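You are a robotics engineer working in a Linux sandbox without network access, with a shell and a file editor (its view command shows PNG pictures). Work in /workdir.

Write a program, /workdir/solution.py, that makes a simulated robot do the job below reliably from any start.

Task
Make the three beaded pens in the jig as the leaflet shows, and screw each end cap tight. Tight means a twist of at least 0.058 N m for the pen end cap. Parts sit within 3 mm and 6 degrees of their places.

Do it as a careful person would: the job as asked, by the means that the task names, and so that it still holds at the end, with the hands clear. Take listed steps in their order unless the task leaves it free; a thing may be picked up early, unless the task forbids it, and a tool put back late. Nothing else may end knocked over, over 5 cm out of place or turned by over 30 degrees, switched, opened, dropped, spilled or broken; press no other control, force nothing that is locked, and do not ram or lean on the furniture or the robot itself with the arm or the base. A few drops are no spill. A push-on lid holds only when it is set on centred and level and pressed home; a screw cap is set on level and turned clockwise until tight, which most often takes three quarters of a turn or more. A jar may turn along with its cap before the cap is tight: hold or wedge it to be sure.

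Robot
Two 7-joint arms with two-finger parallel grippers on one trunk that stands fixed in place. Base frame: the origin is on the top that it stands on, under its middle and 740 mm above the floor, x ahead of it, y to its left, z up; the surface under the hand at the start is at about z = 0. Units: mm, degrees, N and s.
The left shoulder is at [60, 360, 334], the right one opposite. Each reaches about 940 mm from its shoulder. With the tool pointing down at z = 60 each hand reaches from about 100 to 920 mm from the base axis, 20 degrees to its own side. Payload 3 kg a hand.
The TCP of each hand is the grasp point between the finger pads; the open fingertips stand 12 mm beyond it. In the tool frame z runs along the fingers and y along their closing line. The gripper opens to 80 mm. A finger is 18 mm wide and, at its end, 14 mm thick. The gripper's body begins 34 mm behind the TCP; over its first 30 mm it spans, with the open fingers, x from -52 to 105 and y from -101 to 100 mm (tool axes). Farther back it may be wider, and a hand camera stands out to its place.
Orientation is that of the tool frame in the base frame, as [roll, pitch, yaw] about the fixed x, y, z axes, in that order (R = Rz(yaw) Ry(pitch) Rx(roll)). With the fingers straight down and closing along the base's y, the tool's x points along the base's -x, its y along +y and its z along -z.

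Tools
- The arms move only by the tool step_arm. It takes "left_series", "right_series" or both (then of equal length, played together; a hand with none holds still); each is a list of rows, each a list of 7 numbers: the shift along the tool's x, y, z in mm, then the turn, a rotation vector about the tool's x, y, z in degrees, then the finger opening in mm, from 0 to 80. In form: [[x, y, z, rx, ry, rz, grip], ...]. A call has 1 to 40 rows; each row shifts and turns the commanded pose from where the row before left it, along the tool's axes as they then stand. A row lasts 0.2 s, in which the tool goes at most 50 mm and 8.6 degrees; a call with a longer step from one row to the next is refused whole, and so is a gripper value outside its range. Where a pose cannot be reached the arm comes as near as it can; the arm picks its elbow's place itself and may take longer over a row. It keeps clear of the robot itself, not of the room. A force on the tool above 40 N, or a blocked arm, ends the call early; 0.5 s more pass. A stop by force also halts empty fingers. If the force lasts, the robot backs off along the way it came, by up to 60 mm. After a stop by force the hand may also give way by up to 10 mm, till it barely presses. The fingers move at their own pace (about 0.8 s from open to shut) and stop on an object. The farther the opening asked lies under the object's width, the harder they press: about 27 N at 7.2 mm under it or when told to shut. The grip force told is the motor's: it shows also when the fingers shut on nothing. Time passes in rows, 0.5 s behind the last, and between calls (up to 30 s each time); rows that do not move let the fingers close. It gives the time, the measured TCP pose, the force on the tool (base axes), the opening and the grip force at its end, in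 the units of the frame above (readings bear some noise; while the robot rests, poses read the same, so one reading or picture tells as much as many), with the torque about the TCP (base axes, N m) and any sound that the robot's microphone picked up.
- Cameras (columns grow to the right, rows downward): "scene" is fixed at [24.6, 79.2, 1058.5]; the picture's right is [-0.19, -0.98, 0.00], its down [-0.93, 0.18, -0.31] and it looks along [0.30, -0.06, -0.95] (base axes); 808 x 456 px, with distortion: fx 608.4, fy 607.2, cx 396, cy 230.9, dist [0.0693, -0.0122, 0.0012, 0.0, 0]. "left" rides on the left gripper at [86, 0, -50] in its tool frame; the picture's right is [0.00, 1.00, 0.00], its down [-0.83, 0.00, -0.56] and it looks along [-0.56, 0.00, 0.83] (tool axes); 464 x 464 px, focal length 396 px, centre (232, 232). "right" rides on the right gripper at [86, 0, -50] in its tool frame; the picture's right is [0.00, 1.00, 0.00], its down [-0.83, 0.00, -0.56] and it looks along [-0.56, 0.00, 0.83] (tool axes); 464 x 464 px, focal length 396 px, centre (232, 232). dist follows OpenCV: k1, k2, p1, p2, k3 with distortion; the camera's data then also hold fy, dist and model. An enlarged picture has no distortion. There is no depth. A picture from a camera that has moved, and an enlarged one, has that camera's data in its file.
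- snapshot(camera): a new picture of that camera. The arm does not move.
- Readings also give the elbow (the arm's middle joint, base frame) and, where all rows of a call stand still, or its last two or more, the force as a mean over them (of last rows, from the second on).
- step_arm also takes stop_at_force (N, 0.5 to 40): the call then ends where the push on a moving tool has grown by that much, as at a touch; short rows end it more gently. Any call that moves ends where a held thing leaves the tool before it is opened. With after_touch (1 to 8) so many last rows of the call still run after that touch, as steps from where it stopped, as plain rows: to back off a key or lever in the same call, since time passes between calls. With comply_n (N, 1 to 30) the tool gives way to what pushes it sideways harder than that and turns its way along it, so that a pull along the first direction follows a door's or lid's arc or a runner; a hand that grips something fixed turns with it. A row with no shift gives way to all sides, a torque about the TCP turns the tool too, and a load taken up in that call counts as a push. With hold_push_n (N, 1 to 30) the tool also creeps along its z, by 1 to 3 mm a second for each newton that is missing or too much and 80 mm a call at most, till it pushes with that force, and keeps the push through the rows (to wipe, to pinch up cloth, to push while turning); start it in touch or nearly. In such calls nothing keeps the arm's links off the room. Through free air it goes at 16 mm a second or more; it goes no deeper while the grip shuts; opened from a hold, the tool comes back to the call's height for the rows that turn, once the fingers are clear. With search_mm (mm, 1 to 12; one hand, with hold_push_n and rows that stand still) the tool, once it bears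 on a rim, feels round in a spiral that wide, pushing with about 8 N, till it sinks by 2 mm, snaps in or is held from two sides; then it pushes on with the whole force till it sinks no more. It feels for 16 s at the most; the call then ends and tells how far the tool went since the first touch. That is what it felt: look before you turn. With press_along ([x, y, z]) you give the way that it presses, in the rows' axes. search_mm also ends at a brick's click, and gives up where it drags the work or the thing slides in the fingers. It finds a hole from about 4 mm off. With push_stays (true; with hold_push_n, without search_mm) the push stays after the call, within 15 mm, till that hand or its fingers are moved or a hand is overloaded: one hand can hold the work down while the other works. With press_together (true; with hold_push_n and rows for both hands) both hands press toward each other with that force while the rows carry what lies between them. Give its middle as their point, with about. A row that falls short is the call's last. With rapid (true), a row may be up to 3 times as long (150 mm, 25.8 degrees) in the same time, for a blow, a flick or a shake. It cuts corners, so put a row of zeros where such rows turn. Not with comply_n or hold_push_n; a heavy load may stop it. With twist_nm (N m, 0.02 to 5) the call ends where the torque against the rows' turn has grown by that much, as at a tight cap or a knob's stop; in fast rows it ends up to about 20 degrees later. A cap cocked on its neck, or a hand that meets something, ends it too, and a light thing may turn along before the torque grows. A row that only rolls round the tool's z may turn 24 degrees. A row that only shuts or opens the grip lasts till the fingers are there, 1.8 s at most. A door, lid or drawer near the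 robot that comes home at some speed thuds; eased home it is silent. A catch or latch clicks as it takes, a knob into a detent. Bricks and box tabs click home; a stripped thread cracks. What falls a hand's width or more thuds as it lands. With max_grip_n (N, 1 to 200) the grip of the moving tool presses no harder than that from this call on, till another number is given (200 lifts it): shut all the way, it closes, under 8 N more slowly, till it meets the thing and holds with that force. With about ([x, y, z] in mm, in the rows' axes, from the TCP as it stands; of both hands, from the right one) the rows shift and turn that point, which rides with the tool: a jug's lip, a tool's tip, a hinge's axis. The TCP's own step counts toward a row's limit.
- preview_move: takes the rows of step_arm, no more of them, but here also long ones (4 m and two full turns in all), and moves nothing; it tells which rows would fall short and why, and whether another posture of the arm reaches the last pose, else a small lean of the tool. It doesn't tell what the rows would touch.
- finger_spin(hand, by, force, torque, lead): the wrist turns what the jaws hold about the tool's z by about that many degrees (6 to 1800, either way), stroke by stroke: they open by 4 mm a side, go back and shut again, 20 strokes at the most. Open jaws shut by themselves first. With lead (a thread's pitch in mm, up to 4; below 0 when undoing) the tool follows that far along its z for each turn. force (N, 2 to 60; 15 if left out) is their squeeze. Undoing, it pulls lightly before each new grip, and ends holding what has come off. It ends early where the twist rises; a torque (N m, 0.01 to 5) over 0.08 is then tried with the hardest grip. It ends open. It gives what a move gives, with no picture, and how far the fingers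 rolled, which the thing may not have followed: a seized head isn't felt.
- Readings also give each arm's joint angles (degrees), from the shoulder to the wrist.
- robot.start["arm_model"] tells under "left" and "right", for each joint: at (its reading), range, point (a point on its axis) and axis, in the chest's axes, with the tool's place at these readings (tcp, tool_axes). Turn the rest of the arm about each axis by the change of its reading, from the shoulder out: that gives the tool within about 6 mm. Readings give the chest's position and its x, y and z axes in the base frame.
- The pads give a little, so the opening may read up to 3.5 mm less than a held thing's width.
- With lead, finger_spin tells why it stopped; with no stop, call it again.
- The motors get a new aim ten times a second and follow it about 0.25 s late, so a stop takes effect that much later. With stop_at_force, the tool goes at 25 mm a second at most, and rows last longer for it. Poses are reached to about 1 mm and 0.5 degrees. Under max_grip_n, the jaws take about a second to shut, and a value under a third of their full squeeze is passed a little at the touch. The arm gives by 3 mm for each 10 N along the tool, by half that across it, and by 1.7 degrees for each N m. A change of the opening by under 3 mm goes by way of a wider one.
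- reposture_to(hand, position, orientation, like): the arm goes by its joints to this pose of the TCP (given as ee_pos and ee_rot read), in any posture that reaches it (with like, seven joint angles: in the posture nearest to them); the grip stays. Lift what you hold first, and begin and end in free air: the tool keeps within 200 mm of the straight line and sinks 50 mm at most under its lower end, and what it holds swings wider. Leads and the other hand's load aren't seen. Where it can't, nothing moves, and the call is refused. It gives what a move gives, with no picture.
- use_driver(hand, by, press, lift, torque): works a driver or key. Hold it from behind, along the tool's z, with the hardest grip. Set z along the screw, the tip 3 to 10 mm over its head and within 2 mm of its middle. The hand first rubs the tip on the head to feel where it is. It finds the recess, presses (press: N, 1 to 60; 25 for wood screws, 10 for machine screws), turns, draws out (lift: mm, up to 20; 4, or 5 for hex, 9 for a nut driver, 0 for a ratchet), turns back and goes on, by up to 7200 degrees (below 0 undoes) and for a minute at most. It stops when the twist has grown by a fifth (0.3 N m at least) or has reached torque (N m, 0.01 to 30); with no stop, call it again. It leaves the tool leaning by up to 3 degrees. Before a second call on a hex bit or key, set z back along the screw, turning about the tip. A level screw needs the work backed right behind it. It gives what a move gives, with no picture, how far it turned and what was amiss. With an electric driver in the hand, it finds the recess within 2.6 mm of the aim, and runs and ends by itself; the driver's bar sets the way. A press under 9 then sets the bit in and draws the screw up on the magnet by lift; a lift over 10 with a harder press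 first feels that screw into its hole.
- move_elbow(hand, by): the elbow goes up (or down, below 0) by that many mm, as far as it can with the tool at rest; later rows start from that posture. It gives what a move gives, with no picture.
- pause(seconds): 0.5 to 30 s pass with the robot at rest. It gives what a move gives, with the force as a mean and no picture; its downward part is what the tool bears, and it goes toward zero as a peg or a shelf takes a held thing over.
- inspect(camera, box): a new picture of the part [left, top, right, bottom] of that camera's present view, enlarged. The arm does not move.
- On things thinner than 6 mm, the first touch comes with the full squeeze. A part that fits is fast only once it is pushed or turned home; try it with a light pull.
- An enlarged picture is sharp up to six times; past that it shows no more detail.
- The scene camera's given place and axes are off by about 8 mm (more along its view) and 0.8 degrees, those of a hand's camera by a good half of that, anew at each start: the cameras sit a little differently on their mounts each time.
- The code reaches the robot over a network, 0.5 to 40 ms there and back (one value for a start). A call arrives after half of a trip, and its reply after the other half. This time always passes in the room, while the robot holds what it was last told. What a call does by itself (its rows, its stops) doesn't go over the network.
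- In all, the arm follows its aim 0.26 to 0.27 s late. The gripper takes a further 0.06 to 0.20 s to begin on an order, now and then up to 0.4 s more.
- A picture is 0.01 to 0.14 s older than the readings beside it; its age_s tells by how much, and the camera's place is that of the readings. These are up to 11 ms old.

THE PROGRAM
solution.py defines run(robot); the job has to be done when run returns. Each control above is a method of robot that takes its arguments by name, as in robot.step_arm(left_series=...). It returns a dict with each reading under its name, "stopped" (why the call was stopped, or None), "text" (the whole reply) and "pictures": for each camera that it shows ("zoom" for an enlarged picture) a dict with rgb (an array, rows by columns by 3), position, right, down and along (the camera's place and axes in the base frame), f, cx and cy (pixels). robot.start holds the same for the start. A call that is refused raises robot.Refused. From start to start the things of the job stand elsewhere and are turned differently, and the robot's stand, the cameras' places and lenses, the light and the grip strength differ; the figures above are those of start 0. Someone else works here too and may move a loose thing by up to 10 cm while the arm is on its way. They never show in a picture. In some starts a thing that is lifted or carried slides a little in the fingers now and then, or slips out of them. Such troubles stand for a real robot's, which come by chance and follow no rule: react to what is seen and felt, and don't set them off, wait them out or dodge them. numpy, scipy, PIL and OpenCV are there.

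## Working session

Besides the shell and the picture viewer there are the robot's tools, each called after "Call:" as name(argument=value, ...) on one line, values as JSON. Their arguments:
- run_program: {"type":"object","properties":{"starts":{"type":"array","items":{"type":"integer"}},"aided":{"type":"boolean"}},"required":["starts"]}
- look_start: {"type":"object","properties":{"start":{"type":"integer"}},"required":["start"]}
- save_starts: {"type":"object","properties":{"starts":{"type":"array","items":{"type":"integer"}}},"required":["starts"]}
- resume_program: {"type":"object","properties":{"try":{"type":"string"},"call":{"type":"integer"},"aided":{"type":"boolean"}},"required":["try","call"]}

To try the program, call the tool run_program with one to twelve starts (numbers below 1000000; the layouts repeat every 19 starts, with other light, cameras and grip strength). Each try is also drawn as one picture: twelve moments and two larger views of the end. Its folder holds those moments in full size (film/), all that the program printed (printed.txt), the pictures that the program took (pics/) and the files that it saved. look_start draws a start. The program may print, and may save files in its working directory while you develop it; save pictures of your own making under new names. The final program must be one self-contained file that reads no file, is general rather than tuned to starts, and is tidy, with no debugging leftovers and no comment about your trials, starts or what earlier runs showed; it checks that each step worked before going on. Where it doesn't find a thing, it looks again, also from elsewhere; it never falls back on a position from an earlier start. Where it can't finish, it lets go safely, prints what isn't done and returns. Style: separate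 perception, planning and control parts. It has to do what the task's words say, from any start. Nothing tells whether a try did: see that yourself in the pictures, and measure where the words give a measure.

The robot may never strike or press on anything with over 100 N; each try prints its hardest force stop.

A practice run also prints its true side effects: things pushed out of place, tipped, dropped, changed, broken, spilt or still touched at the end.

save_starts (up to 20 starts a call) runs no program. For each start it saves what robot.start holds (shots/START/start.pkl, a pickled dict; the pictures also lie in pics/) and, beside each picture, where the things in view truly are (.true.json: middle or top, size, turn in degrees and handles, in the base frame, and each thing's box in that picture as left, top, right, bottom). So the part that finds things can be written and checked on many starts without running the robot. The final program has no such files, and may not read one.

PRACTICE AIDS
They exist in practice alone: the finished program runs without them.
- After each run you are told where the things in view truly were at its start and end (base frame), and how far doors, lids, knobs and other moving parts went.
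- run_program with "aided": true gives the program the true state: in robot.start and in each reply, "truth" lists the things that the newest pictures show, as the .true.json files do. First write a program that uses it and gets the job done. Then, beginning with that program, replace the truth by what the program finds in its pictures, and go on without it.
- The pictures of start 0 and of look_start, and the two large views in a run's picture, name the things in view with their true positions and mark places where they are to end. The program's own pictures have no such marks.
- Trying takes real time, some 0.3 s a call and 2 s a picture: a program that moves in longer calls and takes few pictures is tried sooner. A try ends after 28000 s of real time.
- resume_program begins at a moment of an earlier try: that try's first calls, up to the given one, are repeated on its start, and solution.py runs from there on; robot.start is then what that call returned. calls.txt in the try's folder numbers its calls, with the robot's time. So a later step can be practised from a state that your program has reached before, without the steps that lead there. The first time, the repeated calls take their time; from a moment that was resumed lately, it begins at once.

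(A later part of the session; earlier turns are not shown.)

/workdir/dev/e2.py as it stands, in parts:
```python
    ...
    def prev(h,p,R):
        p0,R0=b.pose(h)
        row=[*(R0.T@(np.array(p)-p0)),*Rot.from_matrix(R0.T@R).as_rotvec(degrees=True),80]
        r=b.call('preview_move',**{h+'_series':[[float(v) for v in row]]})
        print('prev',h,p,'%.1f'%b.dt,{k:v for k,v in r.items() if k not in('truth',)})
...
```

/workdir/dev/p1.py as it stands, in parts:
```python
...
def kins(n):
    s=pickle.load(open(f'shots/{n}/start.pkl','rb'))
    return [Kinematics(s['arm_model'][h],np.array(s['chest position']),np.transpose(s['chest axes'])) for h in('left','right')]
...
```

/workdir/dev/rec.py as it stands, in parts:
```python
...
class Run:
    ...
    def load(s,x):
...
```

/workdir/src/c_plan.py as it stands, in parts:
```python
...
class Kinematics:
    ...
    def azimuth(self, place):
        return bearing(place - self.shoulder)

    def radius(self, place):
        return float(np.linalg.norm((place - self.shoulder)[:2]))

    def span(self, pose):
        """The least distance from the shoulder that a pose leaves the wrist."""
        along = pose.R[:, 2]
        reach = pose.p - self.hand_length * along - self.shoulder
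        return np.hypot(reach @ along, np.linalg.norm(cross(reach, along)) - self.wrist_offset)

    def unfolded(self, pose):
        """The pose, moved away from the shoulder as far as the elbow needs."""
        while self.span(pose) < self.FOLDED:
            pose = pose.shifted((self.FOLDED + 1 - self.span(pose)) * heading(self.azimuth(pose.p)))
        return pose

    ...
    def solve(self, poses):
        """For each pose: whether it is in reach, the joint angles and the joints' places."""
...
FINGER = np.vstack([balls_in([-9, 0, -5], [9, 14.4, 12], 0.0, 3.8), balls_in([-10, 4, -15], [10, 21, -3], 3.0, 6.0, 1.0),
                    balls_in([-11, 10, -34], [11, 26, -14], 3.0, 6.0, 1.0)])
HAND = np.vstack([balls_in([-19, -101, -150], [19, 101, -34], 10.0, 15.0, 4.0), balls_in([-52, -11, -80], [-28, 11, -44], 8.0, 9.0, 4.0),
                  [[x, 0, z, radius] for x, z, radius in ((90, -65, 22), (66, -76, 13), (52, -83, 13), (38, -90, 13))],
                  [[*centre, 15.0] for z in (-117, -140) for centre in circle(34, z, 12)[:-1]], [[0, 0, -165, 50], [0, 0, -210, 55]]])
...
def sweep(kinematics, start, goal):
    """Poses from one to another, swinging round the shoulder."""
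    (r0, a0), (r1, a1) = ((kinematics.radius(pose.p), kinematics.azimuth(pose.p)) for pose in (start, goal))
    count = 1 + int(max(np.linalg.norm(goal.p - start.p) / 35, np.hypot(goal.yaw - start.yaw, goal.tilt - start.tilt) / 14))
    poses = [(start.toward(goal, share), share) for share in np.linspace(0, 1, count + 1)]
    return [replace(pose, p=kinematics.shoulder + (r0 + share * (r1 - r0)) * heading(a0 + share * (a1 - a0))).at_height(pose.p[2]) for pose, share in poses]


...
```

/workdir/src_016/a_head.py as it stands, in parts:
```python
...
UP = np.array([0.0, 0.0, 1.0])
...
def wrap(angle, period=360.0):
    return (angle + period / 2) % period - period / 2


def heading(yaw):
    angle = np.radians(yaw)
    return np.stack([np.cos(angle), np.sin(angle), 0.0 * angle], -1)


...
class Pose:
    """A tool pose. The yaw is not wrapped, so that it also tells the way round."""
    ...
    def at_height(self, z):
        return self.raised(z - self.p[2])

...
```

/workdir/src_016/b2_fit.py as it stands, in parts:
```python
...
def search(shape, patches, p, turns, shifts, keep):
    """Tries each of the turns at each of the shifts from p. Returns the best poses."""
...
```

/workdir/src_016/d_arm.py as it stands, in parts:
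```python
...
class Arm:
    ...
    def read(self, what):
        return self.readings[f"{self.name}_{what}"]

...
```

Call:
run_program(starts=[0,2,5,11])

```text
start 0: the program ran to its end; ended at 24 s after 266 calls; force stops 0; side effects: none; picture: runs/017_start0/film.png
truly, at the start (base frame, mm): pen beading jig middle [335.0, 10.0, 24.0], turned -90.0 degrees; pink pen barrel middle [380.0, -225.0, 77.0], turned -90.0 degrees; round green bead middle [211.0, 199.0, 7.0], turned 166.0 degrees; daisy bead middle [447.0, 333.0, 11.0], turned -155.0 degrees; round pink bead middle [189.0, 296.0, 7.0], turned -101.0 degrees; teal pen barrel middle [380.0, -285.0, 77.0], turned -90.0 degrees; round orange bead middle [220.0, 130.0, 7.0], turned 119.0 degrees; wooden barrel bead middle [195.0, -9.0, 11.0], turned 16.0 degrees; round blue bead middle [344.0, 284.0, 15.0], turned -63.0 degrees; black pen barrel middle [380.0, -165.0, 77.0], turned -90.0 degrees; round red bead middle [390.0, 422.0, 7.0], turned 56.0 degrees; gold lantern bead middle [213.0, 395.0, 11.0], turned -13.0 degrees; round purple bead middle [416.0, 111.0, 7.0], turned -123.0 degrees; pen end cap middle [260.0, 2.0, 8.0], turned -157.0 degrees; pen end cap middle [205.0, -112.0, 8.0], turned 154.0 degrees; pen end cap middle [460.0, -444.0, 8.0], turned 122.0 degrees
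truly, at the end (base frame, mm): pen beading jig middle [335.0, 10.0, 24.0], turned -90.0 degrees; round green bead middle [211.0, 199.0, 7.0], turned 166.0 degrees; daisy bead middle [447.0, 333.0, 11.0], turned -155.0 degrees; round pink bead middle [189.0, 296.0, 7.0], turned -101.0 degrees; teal pen barrel middle [380.0, -285.0, 77.0], turned -90.0 degrees; round orange bead middle [220.0, 130.0, 7.0], turned 119.0 degrees; wooden barrel bead middle [195.0, -9.0, 11.0], turned 16.0 degrees; round blue bead middle [344.0, 284.0, 15.0], turned -63.0 degrees; round red bead middle [390.0, 422.0, 7.0], turned 56.0 degrees; gold lantern bead middle [213.0, 395.0, 11.0], turned -13.0 degrees; round purple bead middle [416.0, 111.0, 7.0], turned -123.0 degrees; pen end cap middle [260.0, 2.0, 8.0], turned -157.0 degrees; pen end cap middle [205.0, -112.0, 8.0], turned 154.0 degrees; pen end cap middle [460.0, -444.0, 8.0], turned 122.0 degrees; beaded pen leaflet middle [571.0, -14.0, 133.0], turned -89.0 degrees; round black bead middle [275.0, 237.0, 20.0], turned -90.0 degrees

start 2: the program ran to its end; ended at 23 s after 266 calls; force stops 0; side effects: none; picture: runs/017_start2/film.png
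truly, at the start (base frame, mm): pen beading jig middle [239.0, -44.0, 24.0], turned 103.0 degrees; pink pen barrel middle [380.0, -275.0, 77.0], turned -90.0 degrees; round green bead middle [292.0, 343.0, 7.0], turned 24.0 degrees; daisy bead middle [198.0, 188.0, 11.0], turned -161.0 degrees; round pink bead middle [339.0, -41.0, 7.0], turned -174.0 degrees; teal pen barrel middle [380.0, -335.0, 77.0], turned -90.0 degrees; round orange bead middle [196.0, 289.0, 7.0], turned -39.0 degrees; wooden barrel bead middle [209.0, 134.0, 11.0], turned 65.0 degrees; round blue bead middle [424.0, -6.0, 7.0], turned -27.0 degrees; black pen barrel middle [380.0, -215.0, 77.0], turned -90.0 degrees; round red bead middle [239.0, 377.0, 7.0], turned -77.0 degrees; gold lantern bead middle [180.0, 242.0, 11.0], turned -114.0 degrees; round purple bead middle [373.0, 251.0, 15.0], turned 62.0 degrees; pen end cap middle [396.0, -81.0, 8.0], turned -123.0 degrees; pen end cap middle [304.0, -253.0, 16.0], turned 103.0 degrees; pen end cap middle [534.0, -363.0, 8.0], turned 38.0 degrees
truly, at the end (base frame, mm): pen beading jig middle [239.0, -44.0, 24.0], turned 103.0 degrees; pink pen barrel middle [380.0, -275.0, 77.0], turned -90.0 degrees; round green bead middle [292.0, 343.0, 7.0], turned 24.0 degrees; daisy bead middle [198.0, 188.0, 11.0], turned -161.0 degrees; round pink bead middle [339.0, -41.0, 7.0], turned -174.0 degrees; teal pen barrel middle [380.0, -335.0, 77.0], turned -90.0 degrees; round orange bead middle [196.0, 289.0, 7.0], turned -39.0 degrees; wooden barrel bead middle [209.0, 134.0, 11.0], turned 65.0 degrees; round blue bead middle [424.0, -6.0, 7.0], turned -27.0 degrees; black pen barrel middle [380.0, -215.0, 77.0], turned -90.0 degrees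; round red bead middle [239.0, 377.0, 7.0], turned -77.0 degrees; gold lantern bead middle [180.0, 242.0, 11.0], turned -114.0 degrees; round purple bead middle [373.0, 251.0, 15.0], turned 62.0 degrees; pen end cap middle [396.0, -81.0, 8.0], turned -123.0 degrees; pen end cap middle [304.0, -253.0, 16.0], turned 103.0 degrees; pen end cap middle [534.0, -363.0, 8.0], turned 38.0 degrees

start 5: the program ran to its end; ended at 22 s after 266 calls; force stops 0; side effects: none; picture: runs/017_start5/film.png
truly, at the start (base frame, mm): pen beading jig middle [335.0, 10.0, 24.0], turned -90.0 degrees; pink pen barrel middle [380.0, -225.0, 77.0], turned -90.0 degrees; round green bead middle [248.0, -27.0, 7.0], turned 118.0 degrees; daisy bead middle [238.0, 286.0, 19.0], turned -65.0 degrees; round pink bead middle [182.0, -54.0, 7.0], turned -166.0 degrees; teal pen barrel middle [380.0, -285.0, 77.0], turned -90.0 degrees; round orange bead middle [206.0, 38.0, 7.0], turned 170.0 degrees; wooden barrel bead middle [214.0, 209.0, 11.0], turned -97.0 degrees; round blue bead middle [413.0, 91.0, 7.0], turned 40.0 degrees; black pen barrel middle [380.0, -165.0, 77.0], turned -90.0 degrees; round red bead middle [266.0, 194.0, 15.0], turned 92.0 degrees; gold lantern bead middle [312.0, 185.0, 19.0], turned 146.0 degrees; round purple bead middle [195.0, 116.0, 7.0], turned -87.0 degrees; pen end cap middle [255.0, 10.0, 8.0], turned 58.0 degrees; pen end cap middle [353.0, -365.0, 8.0], turned 111.0 degrees; pen end cap middle [491.0, -317.0, 8.0], turned -68.0 degrees
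truly, at the end (base frame, mm): pen beading jig middle [335.0, 10.0, 24.0], turned -90.0 degrees; pink pen barrel middle [380.0, -225.0, 77.0], turned -90.0 degrees; daisy bead middle [238.0, 286.0, 19.0], turned -65.0 degrees; teal pen barrel middle [380.0, -285.0, 77.0], turned -90.0 degrees; round orange bead middle [206.0, 38.0, 7.0], turned 170.0 degrees; wooden barrel bead middle [214.0, 209.0, 11.0], turned -97.0 degrees; round blue bead middle [413.0, 91.0, 7.0], turned 40.0 degrees; black pen barrel middle [380.0, -165.0, 77.0], turned -90.0 degrees; round red bead middle [266.0, 194.0, 15.0], turned 92.0 degrees; gold lantern bead middle [312.0, 185.0, 19.0], turned 146.0 degrees; round purple bead middle [195.0, 116.0, 7.0], turned -87.0 degrees; pen end cap middle [255.0, 10.0, 8.0], turned 58.0 degrees; pen end cap middle [353.0, -365.0, 8.0], turned 111.0 degrees; pen end cap middle [491.0, -317.0, 8.0], turned -68.0 degrees; beaded pen leaflet middle [550.0, 31.0, 133.0], turned -91.0 degrees; round black bead middle [275.0, 237.0, 20.0], turned -90.0 degrees

start 11: the program ran to its end; ended at 24 s after 266 calls; force stops 0; side effects: none; picture: runs/017_start11/film.png
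truly, at the start (base frame, mm): pen beading jig middle [335.0, -40.0, 24.0], turned -90.0 degrees; pink pen barrel middle [380.0, -275.0, 77.0], turned -90.0 degrees; round green bead middle [237.0, 82.0, 7.0], turned 14.0 degrees; daisy bead middle [219.0, 300.0, 11.0], turned -165.0 degrees; round pink bead middle [279.0, 368.0, 7.0], turned -37.0 degrees; teal pen barrel middle [380.0, -335.0, 77.0], turned -90.0 degrees; round orange bead middle [193.0, 240.0, 7.0], turned 79.0 degrees; wooden barrel bead middle [421.0, 146.0, 19.0], turned 61.0 degrees; round blue bead middle [218.0, 151.0, 7.0], turned -159.0 degrees; black pen barrel middle [380.0, -215.0, 77.0], turned -90.0 degrees; round red bead middle [203.0, 24.0, 7.0], turned 159.0 degrees; gold lantern bead middle [181.0, 202.0, 11.0], turned 115.0 degrees; round purple bead middle [361.0, 103.0, 15.0], turned -143.0 degrees; pen end cap middle [243.0, -35.0, 8.0], turned 100.0 degrees; pen end cap middle [311.0, -302.0, 16.0], turned -155.0 degrees; pen end cap middle [507.0, -470.0, 8.0], turned 146.0 degrees
truly, at the end (base frame, mm): pen beading jig middle [335.0, -40.0, 24.0], turned -90.0 degrees; round green bead middle [237.0, 82.0, 7.0], turned 14.0 degrees; daisy bead middle [219.0, 300.0, 11.0], turned -165.0 degrees; round pink bead middle [279.0, 368.0, 7.0], turned -37.0 degrees; round orange bead middle [193.0, 240.0, 7.0], turned 79.0 degrees; wooden barrel bead middle [421.0, 146.0, 19.0], turned 61.0 degrees; round blue bead middle [218.0, 151.0, 7.0], turned -159.0 degrees; round red bead middle [203.0, 24.0, 7.0], turned 159.0 degrees; gold lantern bead middle [181.0, 202.0, 11.0], turned 115.0 degrees; round purple bead middle [361.0, 103.0, 15.0], turned -143.0 degrees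; pen end cap middle [243.0, -35.0, 8.0], turned 100.0 degrees; pen end cap middle [311.0, -302.0, 16.0], turned -155.0 degrees; round black bead middle [275.0, 187.0, 20.0], turned -90.0 degrees; beaded pen leaflet middle [572.0, -25.0, 133.0], turned -88.0 degrees; bead peg board middle [335.0, 215.0, 13.0], turned -90.0 degrees; round yellow bead middle [395.0, 299.0, 20.0], turned -90.0 degrees
```

```bash
cd /workdir && cat > dev/k1.py <<'E'
exec(open('/workdir/dev/p1.py').read().split("if __name__=='__main__':\n  for n in map")[0])
import re,collections
O=sum((pickle.load(open(f,'rb')) for f in glob.glob('runs/017_*/prev.pkl')),[])
KL,KR=kins(0)
def why(t):
    if 'fall short' not in t: return 'ok'
    m=re.findall(r'row (\d+): ([^;]*); short by ([\d.]+) mm',t)
    return (m[0][1] if m else t[:200])
if __name__=='__main__':
    for mode in('own','other'):
        print(mode,collections.Counter(why(o[5]) for o in O if o[0]==mode))
    print([o[5] for o in O if 'fall short' in o[5]][0]); print([o[5] for o in O if 'fall short' not in o[5]][0])
E
python3 dev/k1.py
```

```text
own Counter({'ok': 480, "the arm would meet the robot's body": 40})
other Counter({'the arm would meet the other arm': 357, 'ok': 158, "the arm would meet the robot's body": 5})
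left hand would fall short: row 14, 15, 16, 17, 18, 19 (row 14: the arm would meet the robot's body; short by 23.0 mm and 0.0 degrees; no clear posture reaches the last pose from here; it does with the tool turned by [-4.0, 30.0, 0.0] degrees about the base axes)
every row is in reach
```

```bash
cd /workdir && cat > dev/k2.py <<'E'
exec(open('/workdir/dev/k1.py').read().split("if __name__=='__main__':\n    for mode")[0])
def balls(poses,op=20):
    p,R=np.array([q.p for q in poses]),np.array([q.R for q in poses])
    B=np.vstack([FINGER+[0,op/2,0,0],FINGER*[1,-1,1,1]-[0,op/2,0,0],HAND])
    return p[:,None]+B[:,:3]@R.transpose(0,2,1),B[:,3]
def path(o):
    mode,p,yaw,tilt,n,t=o; kin=KL if mode=='own' else KR; side=1 if mode=='own' else -1
    home = Pose(kin.shoulder * [1, 1, 0] + 450 * heading(-10 * side if mode == 'own' else 60) + 360 * UP, 0.0); home = replace(home, yaw=kin.azimuth(home.p))
    goal=Pose(p,yaw,tilt); high = kin.unfolded(goal.at_height(200.0))
    way = [kin.unfolded(q) for q in sweep(kin, home, high)][1:]
    way = way[:-1:1 + len(way) // 25] + way[-1:]
    return kin,way+[kin.unfolded(goal.at_height(z)) for z in np.linspace(200, p[2], 9)[1:]]
for mode in('own','other'):
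  rows=[]
  for o in O:
    if o[0]!=mode: continue
    kin,P=path(o); m=re.search(r'fall short: row (\d+)',o[5]); k=int(m[1])-1 if m else len(P)
    C,r=balls(P); d=np.hypot(C[...,0]-60,C[...,1]-360)-r; d2=np.hypot(C[...,0]-4,C[...,1])-r
    dm=d.min(1); zz=C[np.arange(len(P)),d.argmin(1),2]
    okmin=dm[:k].min() if k else 999
    rows.append((why(o[5]),okmin,zz[dm[:k].argmin()] if k else 0, dm[k] if m else None, zz[k] if m else None, k-o[4], P[min(k,len(P)-1)], d2.min(1)[min(k,len(P)-1)], d2.min(1)[:k].min()))
  print(mode,'min ok dist pct',np.percentile([r[1] for r in rows],[0,1,5,20,50]), 'pole',np.percentile([r[-1] for r in rows],[0,1,5,20,50]))
  bad=[r for r in rows if r[0]!='ok']; print(' fail dist pct',np.percentile([r[3] for r in bad],[0,5,20,50,80,95,100]))
  for r in sorted(bad,key=lambda r:-r[3])[:14]: print('  ',r[0][-12:],'ok %.0f fail %.0f z %.0f row %d'%(r[1],r[3],r[4],r[5]),r[6].p.round(),'yaw %.0f tilt %.0f pole %.0f'%(r[6].yaw,r[6].tilt,r[7]))
E
python3 dev/k2.py
```

```text
own min ok dist pct [ 85.76  87.82 100.15 127.94 162.48] pole [-22.2   10.97  63.7  160.6  311.98]
 fail dist pct [ 80.7   83.02  87.88  96.49 116.21 156.86 171.44]
   robot's body ok 192 fail 171 z 235 row -1 [139. 116. 200.] yaw -145 tilt 50 pole -31
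   robot's body ok 165 fail 165 z 189 row 1 [124. 151. 154.] yaw -126 tilt 50 pole -22
   robot's body ok 156 fail 156 z 75 row 7 [120. 177.  40.] yaw -117 tilt 50 pole 0
   robot's body ok 151 fail 151 z 214 row 0 [137. 137. 177.] yaw -143 tilt 45 pole -5
   robot's body ok 141 fail 141 z 191 row 1 [121. 163. 154.] yaw -133 tilt 45 pole 1
   robot's body ok 112 fail 118 z 165 row 2 [176. 266. 130.] yaw 7 tilt 50 pole 263
   robot's body ok 115 fail 118 z 251 row 2 [200. 400. 140.] yaw -28 tilt 50 pole 341
   robot's body ok 118 fail 118 z 241 row 2 [114. 224. 130.] yaw -112 tilt 50 pole 35
   robot's body ok 111 fail 116 z 165 row 2 [121. 184. 130.] yaw -137 tilt 50 pole 20
   robot's body ok 110 fail 114 z 142 row 3 [145. 233. 107.] yaw -6 tilt 50 pole 199
   robot's body ok 108 fail 105 z 96 row 5 [199. 406.  60.] yaw -34 tilt 50 pole 340
   robot's body ok 111 fail 105 z 96 row 5 [195. 380.  60.] yaw 57 tilt 50 pole 395
   robot's body ok 95 fail 103 z 241 row 2 [190. 341. 130.] yaw 21 tilt 50 pole 348
   robot's body ok 94 fail 102 z 264 row 1 [191. 374. 154.] yaw -24 tilt 50 pole 316
other min ok dist pct [ 62.22  90.54 107.2  124.49 143.08] pole [ 27.06  56.83 117.1  158.5  190.43]
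 fail dist pct [ 56.83  81.72  98.99 116.72 132.   144.49 173.91]
   he other arm ok 181 fail 174 z 410 row -1 [289. 356. 200.] yaw 154 tilt 0 pole 352
   he other arm ok 178 fail 173 z 272 row -1 [288. 379. 200.] yaw 198 tilt 0 pole 405
   he other arm ok 180 fail 171 z 272 row -1 [287. 346. 200.] yaw 173 tilt 0 pole 354
   he other arm ok 175 fail 159 z 436 row -2 [291. 283. 229.] yaw 128 tilt 10 pole 298
   he other arm ok 158 fail 158 z 237 row 0 [261. 376. 177.] yaw 180 tilt -12 pole 370
   he other arm ok 159 fail 154 z 405 row -1 [306. 373. 200.] yaw 213 tilt 12 pole 384
   he other arm ok 151 fail 151 z 240 row 0 [251. 342. 180.] yaw 204 tilt -12 pole 371
   he other arm ok 150 fail 150 z 320 row 0 [260. 316. 180.] yaw 201 tilt 0 pole 347
   he other arm ok 175 fail 149 z 404 row -5 [244. 184. 264.] yaw 53 tilt 0 pole 195
   he other arm ok 175 fail 149 z 298 row -4 [238. 179. 253.] yaw 48 tilt -8 pole 176
   he other arm ok 173 fail 148 z 404 row -5 [251. 195. 264.] yaw 48 tilt 0 pole 205
   he other arm ok 189 fail 147 z 372 row -3 [163. 154. 232.] yaw 168 tilt 0 pole 133
   he other arm ok 173 fail 147 z 319 row -5 [258. 202. 264.] yaw 47 tilt -19 pole 198
   he other arm ok 172 fail 146 z 413 row -6 [254. 201. 273.] yaw 48 tilt 0 pole 210
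```

View /workdir/runs/017_start0/film.png

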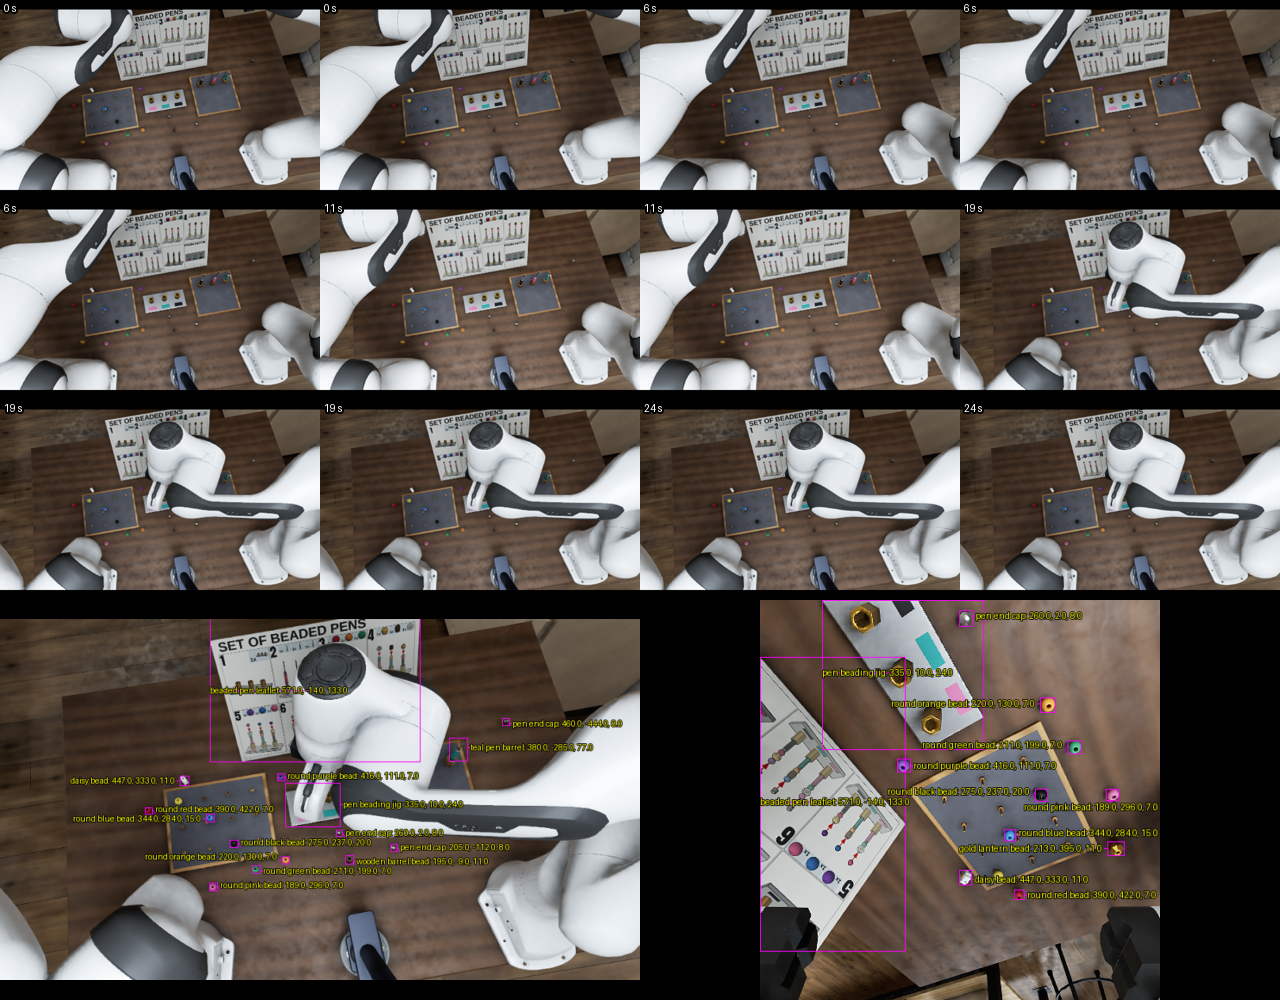

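```bash
cd /workdir && cat >> dev/k2.py <<'E'
print()
L=[]
for o in O:
    if o[0]=='own' and KL.radius(o[1])<165 and o[1][2]<50:
        kin,P=path(o); C,r=balls(P[-1:]); d=(np.hypot(C[...,0]-60,C[...,1]-360)-r).min()
        L.append((KL.radius(o[1]),KL.azimuth(o[1]),o[1][2],o[2]-KL.azimuth(o[1]),o[3],d,kin.span(P[-1]),why(o[5])[-4:]))
for l in sorted(L): print('r%.0f az%.0f z%.0f dy%.0f t%.0f d%.0f span%.0f %s'%l,end=' | ')
E
python3 dev/k2.py | tail -1
```

```text
r117 az-72 z14 dy2 t50 d87 span249 body | r117 az-68 z14 dy-8 t50 d87 span249 body | r118 az-39 z14 dy46 t50 d90 span230 body | r118 az-15 z40 dy-20 t50 d88 span235 body | r118 az-26 z40 dy29 t50 d89 span230 body | r118 az-44 z14 dy10 t50 d88 span249 body | r119 az-8 z14 dy2 t45 d80 span232 body | r120 az7 z14 dy-14 t50 d90 span250 body | r120 az24 z14 dy29 t50 d91 span244 body | r120 az30 z14 dy-4 t50 d90 span252 body | r121 az4 z40 dy4 t50 d90 span241 body | r121 az-40 z14 dy7 t45 d81 span233 body | r121 az6 z14 dy-31 t50 d92 span244 body | r123 az-44 z14 dy4 t45 d83 span235 body | r124 az8 z14 dy48 t50 d95 span233 body | r124 az-8 z14 dy30 t50 d95 span247 body | r126 az-56 z14 dy50 t50 d94 span233 body | r126 az-42 z14 dy-29 t50 d97 span249 body | r126 az-68 z14 dy-26 t45 d89 span232 body | r127 az14 z14 dy16 t45 d88 span236 body | r127 az31 z14 dy-22 t45 d89 span234 body | r129 az-74 z14 dy7 t45 d89 span240 body | r129 az35 z14 dy-27 t45 d91 span234 ok | r130 az-29 z40 dy-24 t50 d100 span243 body | r130 az-47 z40 dy-20 t45 d92 span227 body | r131 az25 z14 dy-3 t45 d91 span242 body | r134 az-4 z14 dy-33 t45 d97 span234 body | r136 az39 z14 dy7 t50 d106 span266 ok | r136 az-62 z40 dy-7 t50 d106 span255 ok | r138 az-25 z40 dy-31 t45 d101 span227 body | r138 az-11 z14 dy47 t45 d105 span227 ok | r138 az-39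 z40 dy-9 t50 d108 span257 ok | r142 az2 z40 dy-32 t50 d113 span250 ok | r143 az23 z14 dy66 t50 d81 span228 body | r143 az16 z40 dy-44 t50 d115 span241 body | r144 az-16 z14 dy-57 t50 d96 span239 body | r146 az-68 z14 dy-44 t50 d118 span254 body | r146 az-10 z14 dy14 t50 d116 span273 ok | r146 az18 z14 dy-53 t50 d105 span246 body | r147 az-72 z40 dy38 t50 d119 span250 ok | r151 az-66 z14 dy-70 t50 d81 span228 body | r154 az-66 z14 dy15 t50 d125 span280 ok | r156 az-57 z40 dy-1 t45 d116 span255 ok | r156 az-16 z40 dy-47 t50 d123 span249 ok | r157 az-42 z40 dy-5 t45 d117 span256 ok | r157 az-36 z40 dy-16 t50 d128 span273 ok | r159 az11 z14 dy60 t45 d101 span230 ok | r159 az-65 z14 dy74 t50 d82 span229 body | r160 az35 z14 dy-5 t35 d101 span229 ok | r160 az-38 z14 dy-43 t45 d125 span248 ok | r160 az4 z14 dy-49 t50 d122 span260 ok | r160 az-24 z14 dy-10 t50 d130 span287 ok | r162 az-0 z14 dy47 t50 d126 span263 ok | r163 az30 z14 dy-44 t45 d128 span249 ok | r163 az-71 z14 dy-66 t50 d96 span242 body | r164 az-10 z40 dy-22 t50 d134 span276 ok | r164 az38 z40 dy-2 t45 d124 span263 ok | 
```

```bash
cd /workdir && cat > dev/k3.py <<'E'
exec(open('/workdir/dev/k2.py').read().split("for mode in('own','other'):\n  rows")[0])
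# fit: distance of hand balls + forearm to the idle arm's base axis, by height band
X=[];Y=[]
for o in O:
    if o[0]!='other': continue
    kin,P=path(o); m=re.search(r'fall short: row (\d+)',o[5]); k=int(m[1])-1 if m else len(P)
    P=P[:k+1]; C,r=balls(P); ok,ang,J=kin.solve(P)
    fore=J[:,4:5]+np.linspace(0,1,7)[:,None]*(J[:,3:4]-J[:,4:5]); df=np.hypot(fore[...,0]-60,fore[...,1]-360).min(1)
    dw=np.hypot(J[:,6,0]-60,J[:,6,1]-360)
    d=np.hypot(C[...,0]-60,C[...,1]-360)-r
    bands=[np.where((C[...,2]>=a)&(C[...,2]<b),d,999).min(1) for a,b in((-50,100),(100,200),(200,300),(300,999))]
    for i in range(len(P)): X.append([b[i] for b in bands]+[df[i],dw[i]]); Y.append(i==k)
X=np.array(X);Y=np.array(Y)
print(len(X),Y.sum())
for j,nm in enumerate(['z<100','100-200','200-300','300+','fore','flange']): print(nm,'ok',np.percentile(X[~Y,j],[0,0.3,1,3,10]).round(),'bad',np.percentile(X[Y,j],[5,25,50,75,95]).round())
L=[]
for o in O:
    if o[0]=='other' and KL.radius(o[1])<170 and o[1][2]<50 and why(o[5])=='ok':
        L.append((KL.radius(o[1]),KL.azimuth(o[1]),o[1][2],wrap(o[2]-KL.azimuth(o[1])),o[3]))
for l in sorted(L): print('r%.0f az%.0f z%.0f dy%.0f t%.0f'%l,end=' | ')
E
python3 dev/k3.py
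```

```text
5798 362
z<100 ok [104. 121. 129. 149. 229.] bad [999. 999. 999. 999. 999.]
100-200 ok [ 83. 102. 113. 124. 146.] bad [154. 999. 999. 999. 999.]
200-300 ok [ 62.  93. 110. 122. 143.] bad [103. 125. 138. 157. 204.]
300+ ok [ 89. 111. 120. 131. 152.] bad [ 85. 105. 122. 133. 150.]
fore ok [189. 215. 219. 232. 255.] bad [187. 214. 244. 281. 310.]
flange ok [173. 181. 190. 203. 222.] bad [173. 192. 210. 230. 247.]
r137 az-11 z14 dy-176 t-32 | r145 az-21 z14 dy-170 t-24 | r146 az-12 z14 dy-7 t50 | r148 az-11 z40 dy-11 t50 | r151 az19 z14 dy-41 t50 | r151 az-26 z14 dy-150 t-32 | r160 az-68 z14 dy164 t-32 | r164 az-6 z14 dy-21 t50 | r167 az-55 z14 dy-146 t-32 | r167 az-40 z14 dy140 t-24 | r168 az-59 z14 dy56 t35 | r170 az-18 z14 dy9 t50 | r170 az-36 z14 dy-144 t-24 | 
```

```bash
cd /workdir && cat > dev/k3.py <<'E'
exec(open('/workdir/dev/k2.py').read().split("for mode in('own','other'):\n  rows")[0])
X=[];Y=[]
for o in O:
    if o[0]!='other': continue
    kin,P=path(o); m=re.search(r'fall short: row (\d+)',o[5]); k=int(m[1])-1 if m else len(P)
    for i,q in enumerate(P[:k+1]):
        F=q.p-207*q.R[:,2]; C,r=balls([q]); d=(np.hypot(C[...,0]-60,C[...,1]-360)-r)
        X.append([KL.radius(F),F[2],KL.azimuth(F),np.where(C[...,2]>170,d,999).min()]); Y.append(i==k)
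X=np.array(X);Y=np.array(Y)
for za,zb in((150,250),(250,330),(330,420),(420,600)):
    s=(X[:,1]>=za)&(X[:,1]<zb); print(za,zb,end=': ')
    for a in range(150,330,20):
        t=s&(X[:,0]>=a)&(X[:,0]<a+20); print(f'{a}:{Y[t].sum()}/{t.sum()}',end=' ')
    print()
for a in range(100,200,10):
    t=(X[:,3]>=a)&(X[:,3]<a+10); print(f'{a}:{Y[t].sum()}/{t.sum()}',end=' ')
E
python3 dev/k3.py
```

```text
150 250: 150:0/0 170:0/0 190:0/10 210:0/23 230:0/38 250:0/45 270:0/57 290:0/54 310:0/36 
250 330: 150:0/0 170:0/0 190:2/28 210:1/54 230:4/109 250:0/123 270:0/107 290:0/75 310:0/69 
330 420: 150:23/24 170:20/28 190:21/69 210:25/113 230:11/168 250:6/178 270:2/124 290:1/82 310:1/77 
420 600: 150:42/56 170:25/91 190:27/142 210:30/194 230:59/262 250:22/337 270:0/392 290:0/431 310:0/481 
100:51/97 110:70/202 120:65/280 130:62/347 140:26/432 150:4/374 160:0/302 170:3/321 180:0/280 190:0/315 
```

Call:
look_start(start=13)

```text
time: 0.0
left_ee_pos: [550.7, 100.1, 244.0]
left_ee_rot: [180.0, 0.0, 180.0]
left_force: [0.3, 0.5, -0.3]
left_moment: [-0.04, 0.0, 0.0]
left_grip_width: 80.0
left_gripper_force: 0.0
left_joint angles: [45.3, 7.6, -17.8, 123.2, 3.0, 49.6, 25.8]
left_elbow: [159.2, 292.4, 636.6]
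right_ee_pos: [559.2, -351.6, 315.5]
right_ee_rot: [180.0, 0.0, 180.0]
right_force: [-0.8, -0.1, -0.2]
right_moment: [0.0, 0.01, -0.04]
right_grip_width: 79.8
right_gripper_force: 0.2
right_joint angles: [0.3, -7.1, 0.6, 129.4, 0.1, 57.8, 0.9]
right_elbow: [103.7, -355.7, 656.9]
chest position: [-0.0, -0.1, 334.1]
chest axes: [[1.0, 0.0, 0.0], [0.0, 1.0, 0.0], [0.0, 0.0, 1.0]]
pictures: runs/018_start13/pics/000_scene.png, runs/018_start13/pics/000_right.png, runs/018_start13/pics/000_left.png
```

View /workdir/runs/018_start13/pics/000_scene.png

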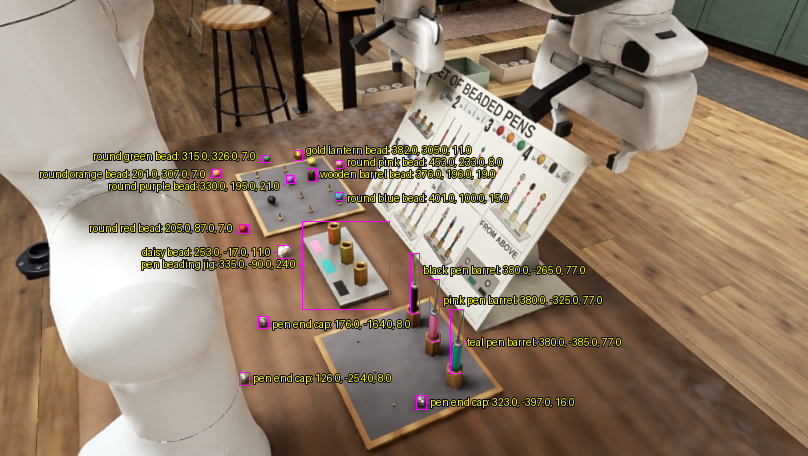

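```bash
cd /workdir && python3 - <<'E'
import pickle,numpy as np
for n in range(19):
    s=pickle.load(open(f'shots/{n}/start.pkl','rb')); print(n,s['left_ee_pos'],s['right_ee_pos'],end=' | ')
E
```

```text
0 [499.9, 190.8, 349.5] [569.2, -283.4, 343.0] | 1 [484.1, 264.1, 338.0] [659.8, -168.4, 308.3] | 2 [613.6, 321.9, 292.4] [494.1, -212.3, 280.8] | 3 [672.3, 115.3, 248.3] [484.0, -330.2, 346.9] | 4 [475.7, 381.3, 316.6] [599.6, -146.3, 328.0] | 5 [596.6, 263.9, 309.0] [549.3, -225.8, 278.3] | 6 [622.1, 210.3, 297.5] [573.4, -322.5, 280.7] | 7 [666.0, 173.8, 327.3] [455.1, -278.0, 258.5] | 8 [544.1, 131.6, 250.4] [560.8, -380.4, 314.7] | 9 [513.9, 202.4, 290.1] [540.0, -176.3, 314.4] | 10 [536.3, -19.2, 289.5] [460.6, -488.9, 300.0] | 11 [625.6, 275.3, 307.0] [473.0, -200.4, 249.4] | 12 [511.2, 451.5, 276.6] [612.1, -64.4, 313.3] | 13 [550.7, 100.1, 244.0] [559.2, -351.6, 315.5] | 14 [525.8, 294.5, 298.2] [510.5, -183.2, 328.0] | 15 [518.4, 300.9, 301.4] [547.9, -101.1, 343.5] | 16 [670.0, 48.8, 255.9] [535.3, -410.0, 259.9] | 17 [612.4, 95.0, 337.4] [420.6, -306.7, 282.3] | 18 [431.4, 356.4, 327.4] [525.0, -90.5, 331.6] | 
```

```bash
cd /workdir && for r in 016_start5 016_start11 016_start2; do echo $r; grep -E "twist|spin|tighten" runs/$r/log.txt | sed 's/ading jig/J/; s/en barrel/B/; s/[a-z ]*bead -\?[0-9]*//g; s/n end cap/cap/' | cut -c1-120 | head -44; done
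```

```text
016_start5
 596   951 tighten teal
 613  1052   spin 1141.0 8 [343.4   9.7 154.4]
 614  1100   STOP right finger_spin the twist at the wrist rose to the torque asked for {} [343.5   9.7 154. ] F [-0.1, 
 614  1100   spin 339.0 7 [343.5   9.7 154. ]
 661  1152   twist 0.002 yaw 117.4 B -98 cap -89
 737  1225   twist 0.037 yaw 100.4 J -90 B -113 cap -104
 764  1253   twist 0.045 yaw 99.4 J -90 B -113 cap -105
 791  1280   twist 0.042 yaw 98.4 J -90 B -114 cap -105
 917  1400  tighten -> False
 981  1542 tighten black
 996  1632   spin 1160.0 7 [343.  -50.5 154.4]
 997  1688   STOP right finger_spin the twist at the wrist rose to the torque asked for {} [343.3 -50.6 154.2] F [0.4, -
 997  1688   spin 497.0 7 [343.3 -50.6 154.2]
1041  1738   twist -0.006 yaw 112.6 B -157 cap -39
1111  1806   twist 0.047 yaw 97.6 B -171 cap -54
1249  1936  tighten -> False
016_start11
1044  1553 tighten black
1061  1647   spin 1150.0 7 [ 343.3 -100.3  153.7]
1062  1683   STOP right finger_spin the twist at the wrist rose to the torque asked for {} [ 343.3 -100.2  153.2] F [-0.
1062  1683   spin 268.0 4 [ 343.3 -100.2  153.2]
1109  1735   twist -0.008 yaw 107.5 B 22 cap -176
1161  1786   twist 0.053 yaw 98.5 B 13 cap 175
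1188  1813   twist 0.055 yaw 97.5 B 13 cap 174
1215  1841   twist 0.052 yaw 96.5 B 12 cap 173
1242  1868   twist 0.051 yaw 95.5 B 11 cap 173
1269  1895   twist 0.051 yaw 94.5 B 10 cap 171
1296  1922   twist 0.051 yaw 93.5 B 9 cap 170
1437  2054  tighten -> False
016_start2
```

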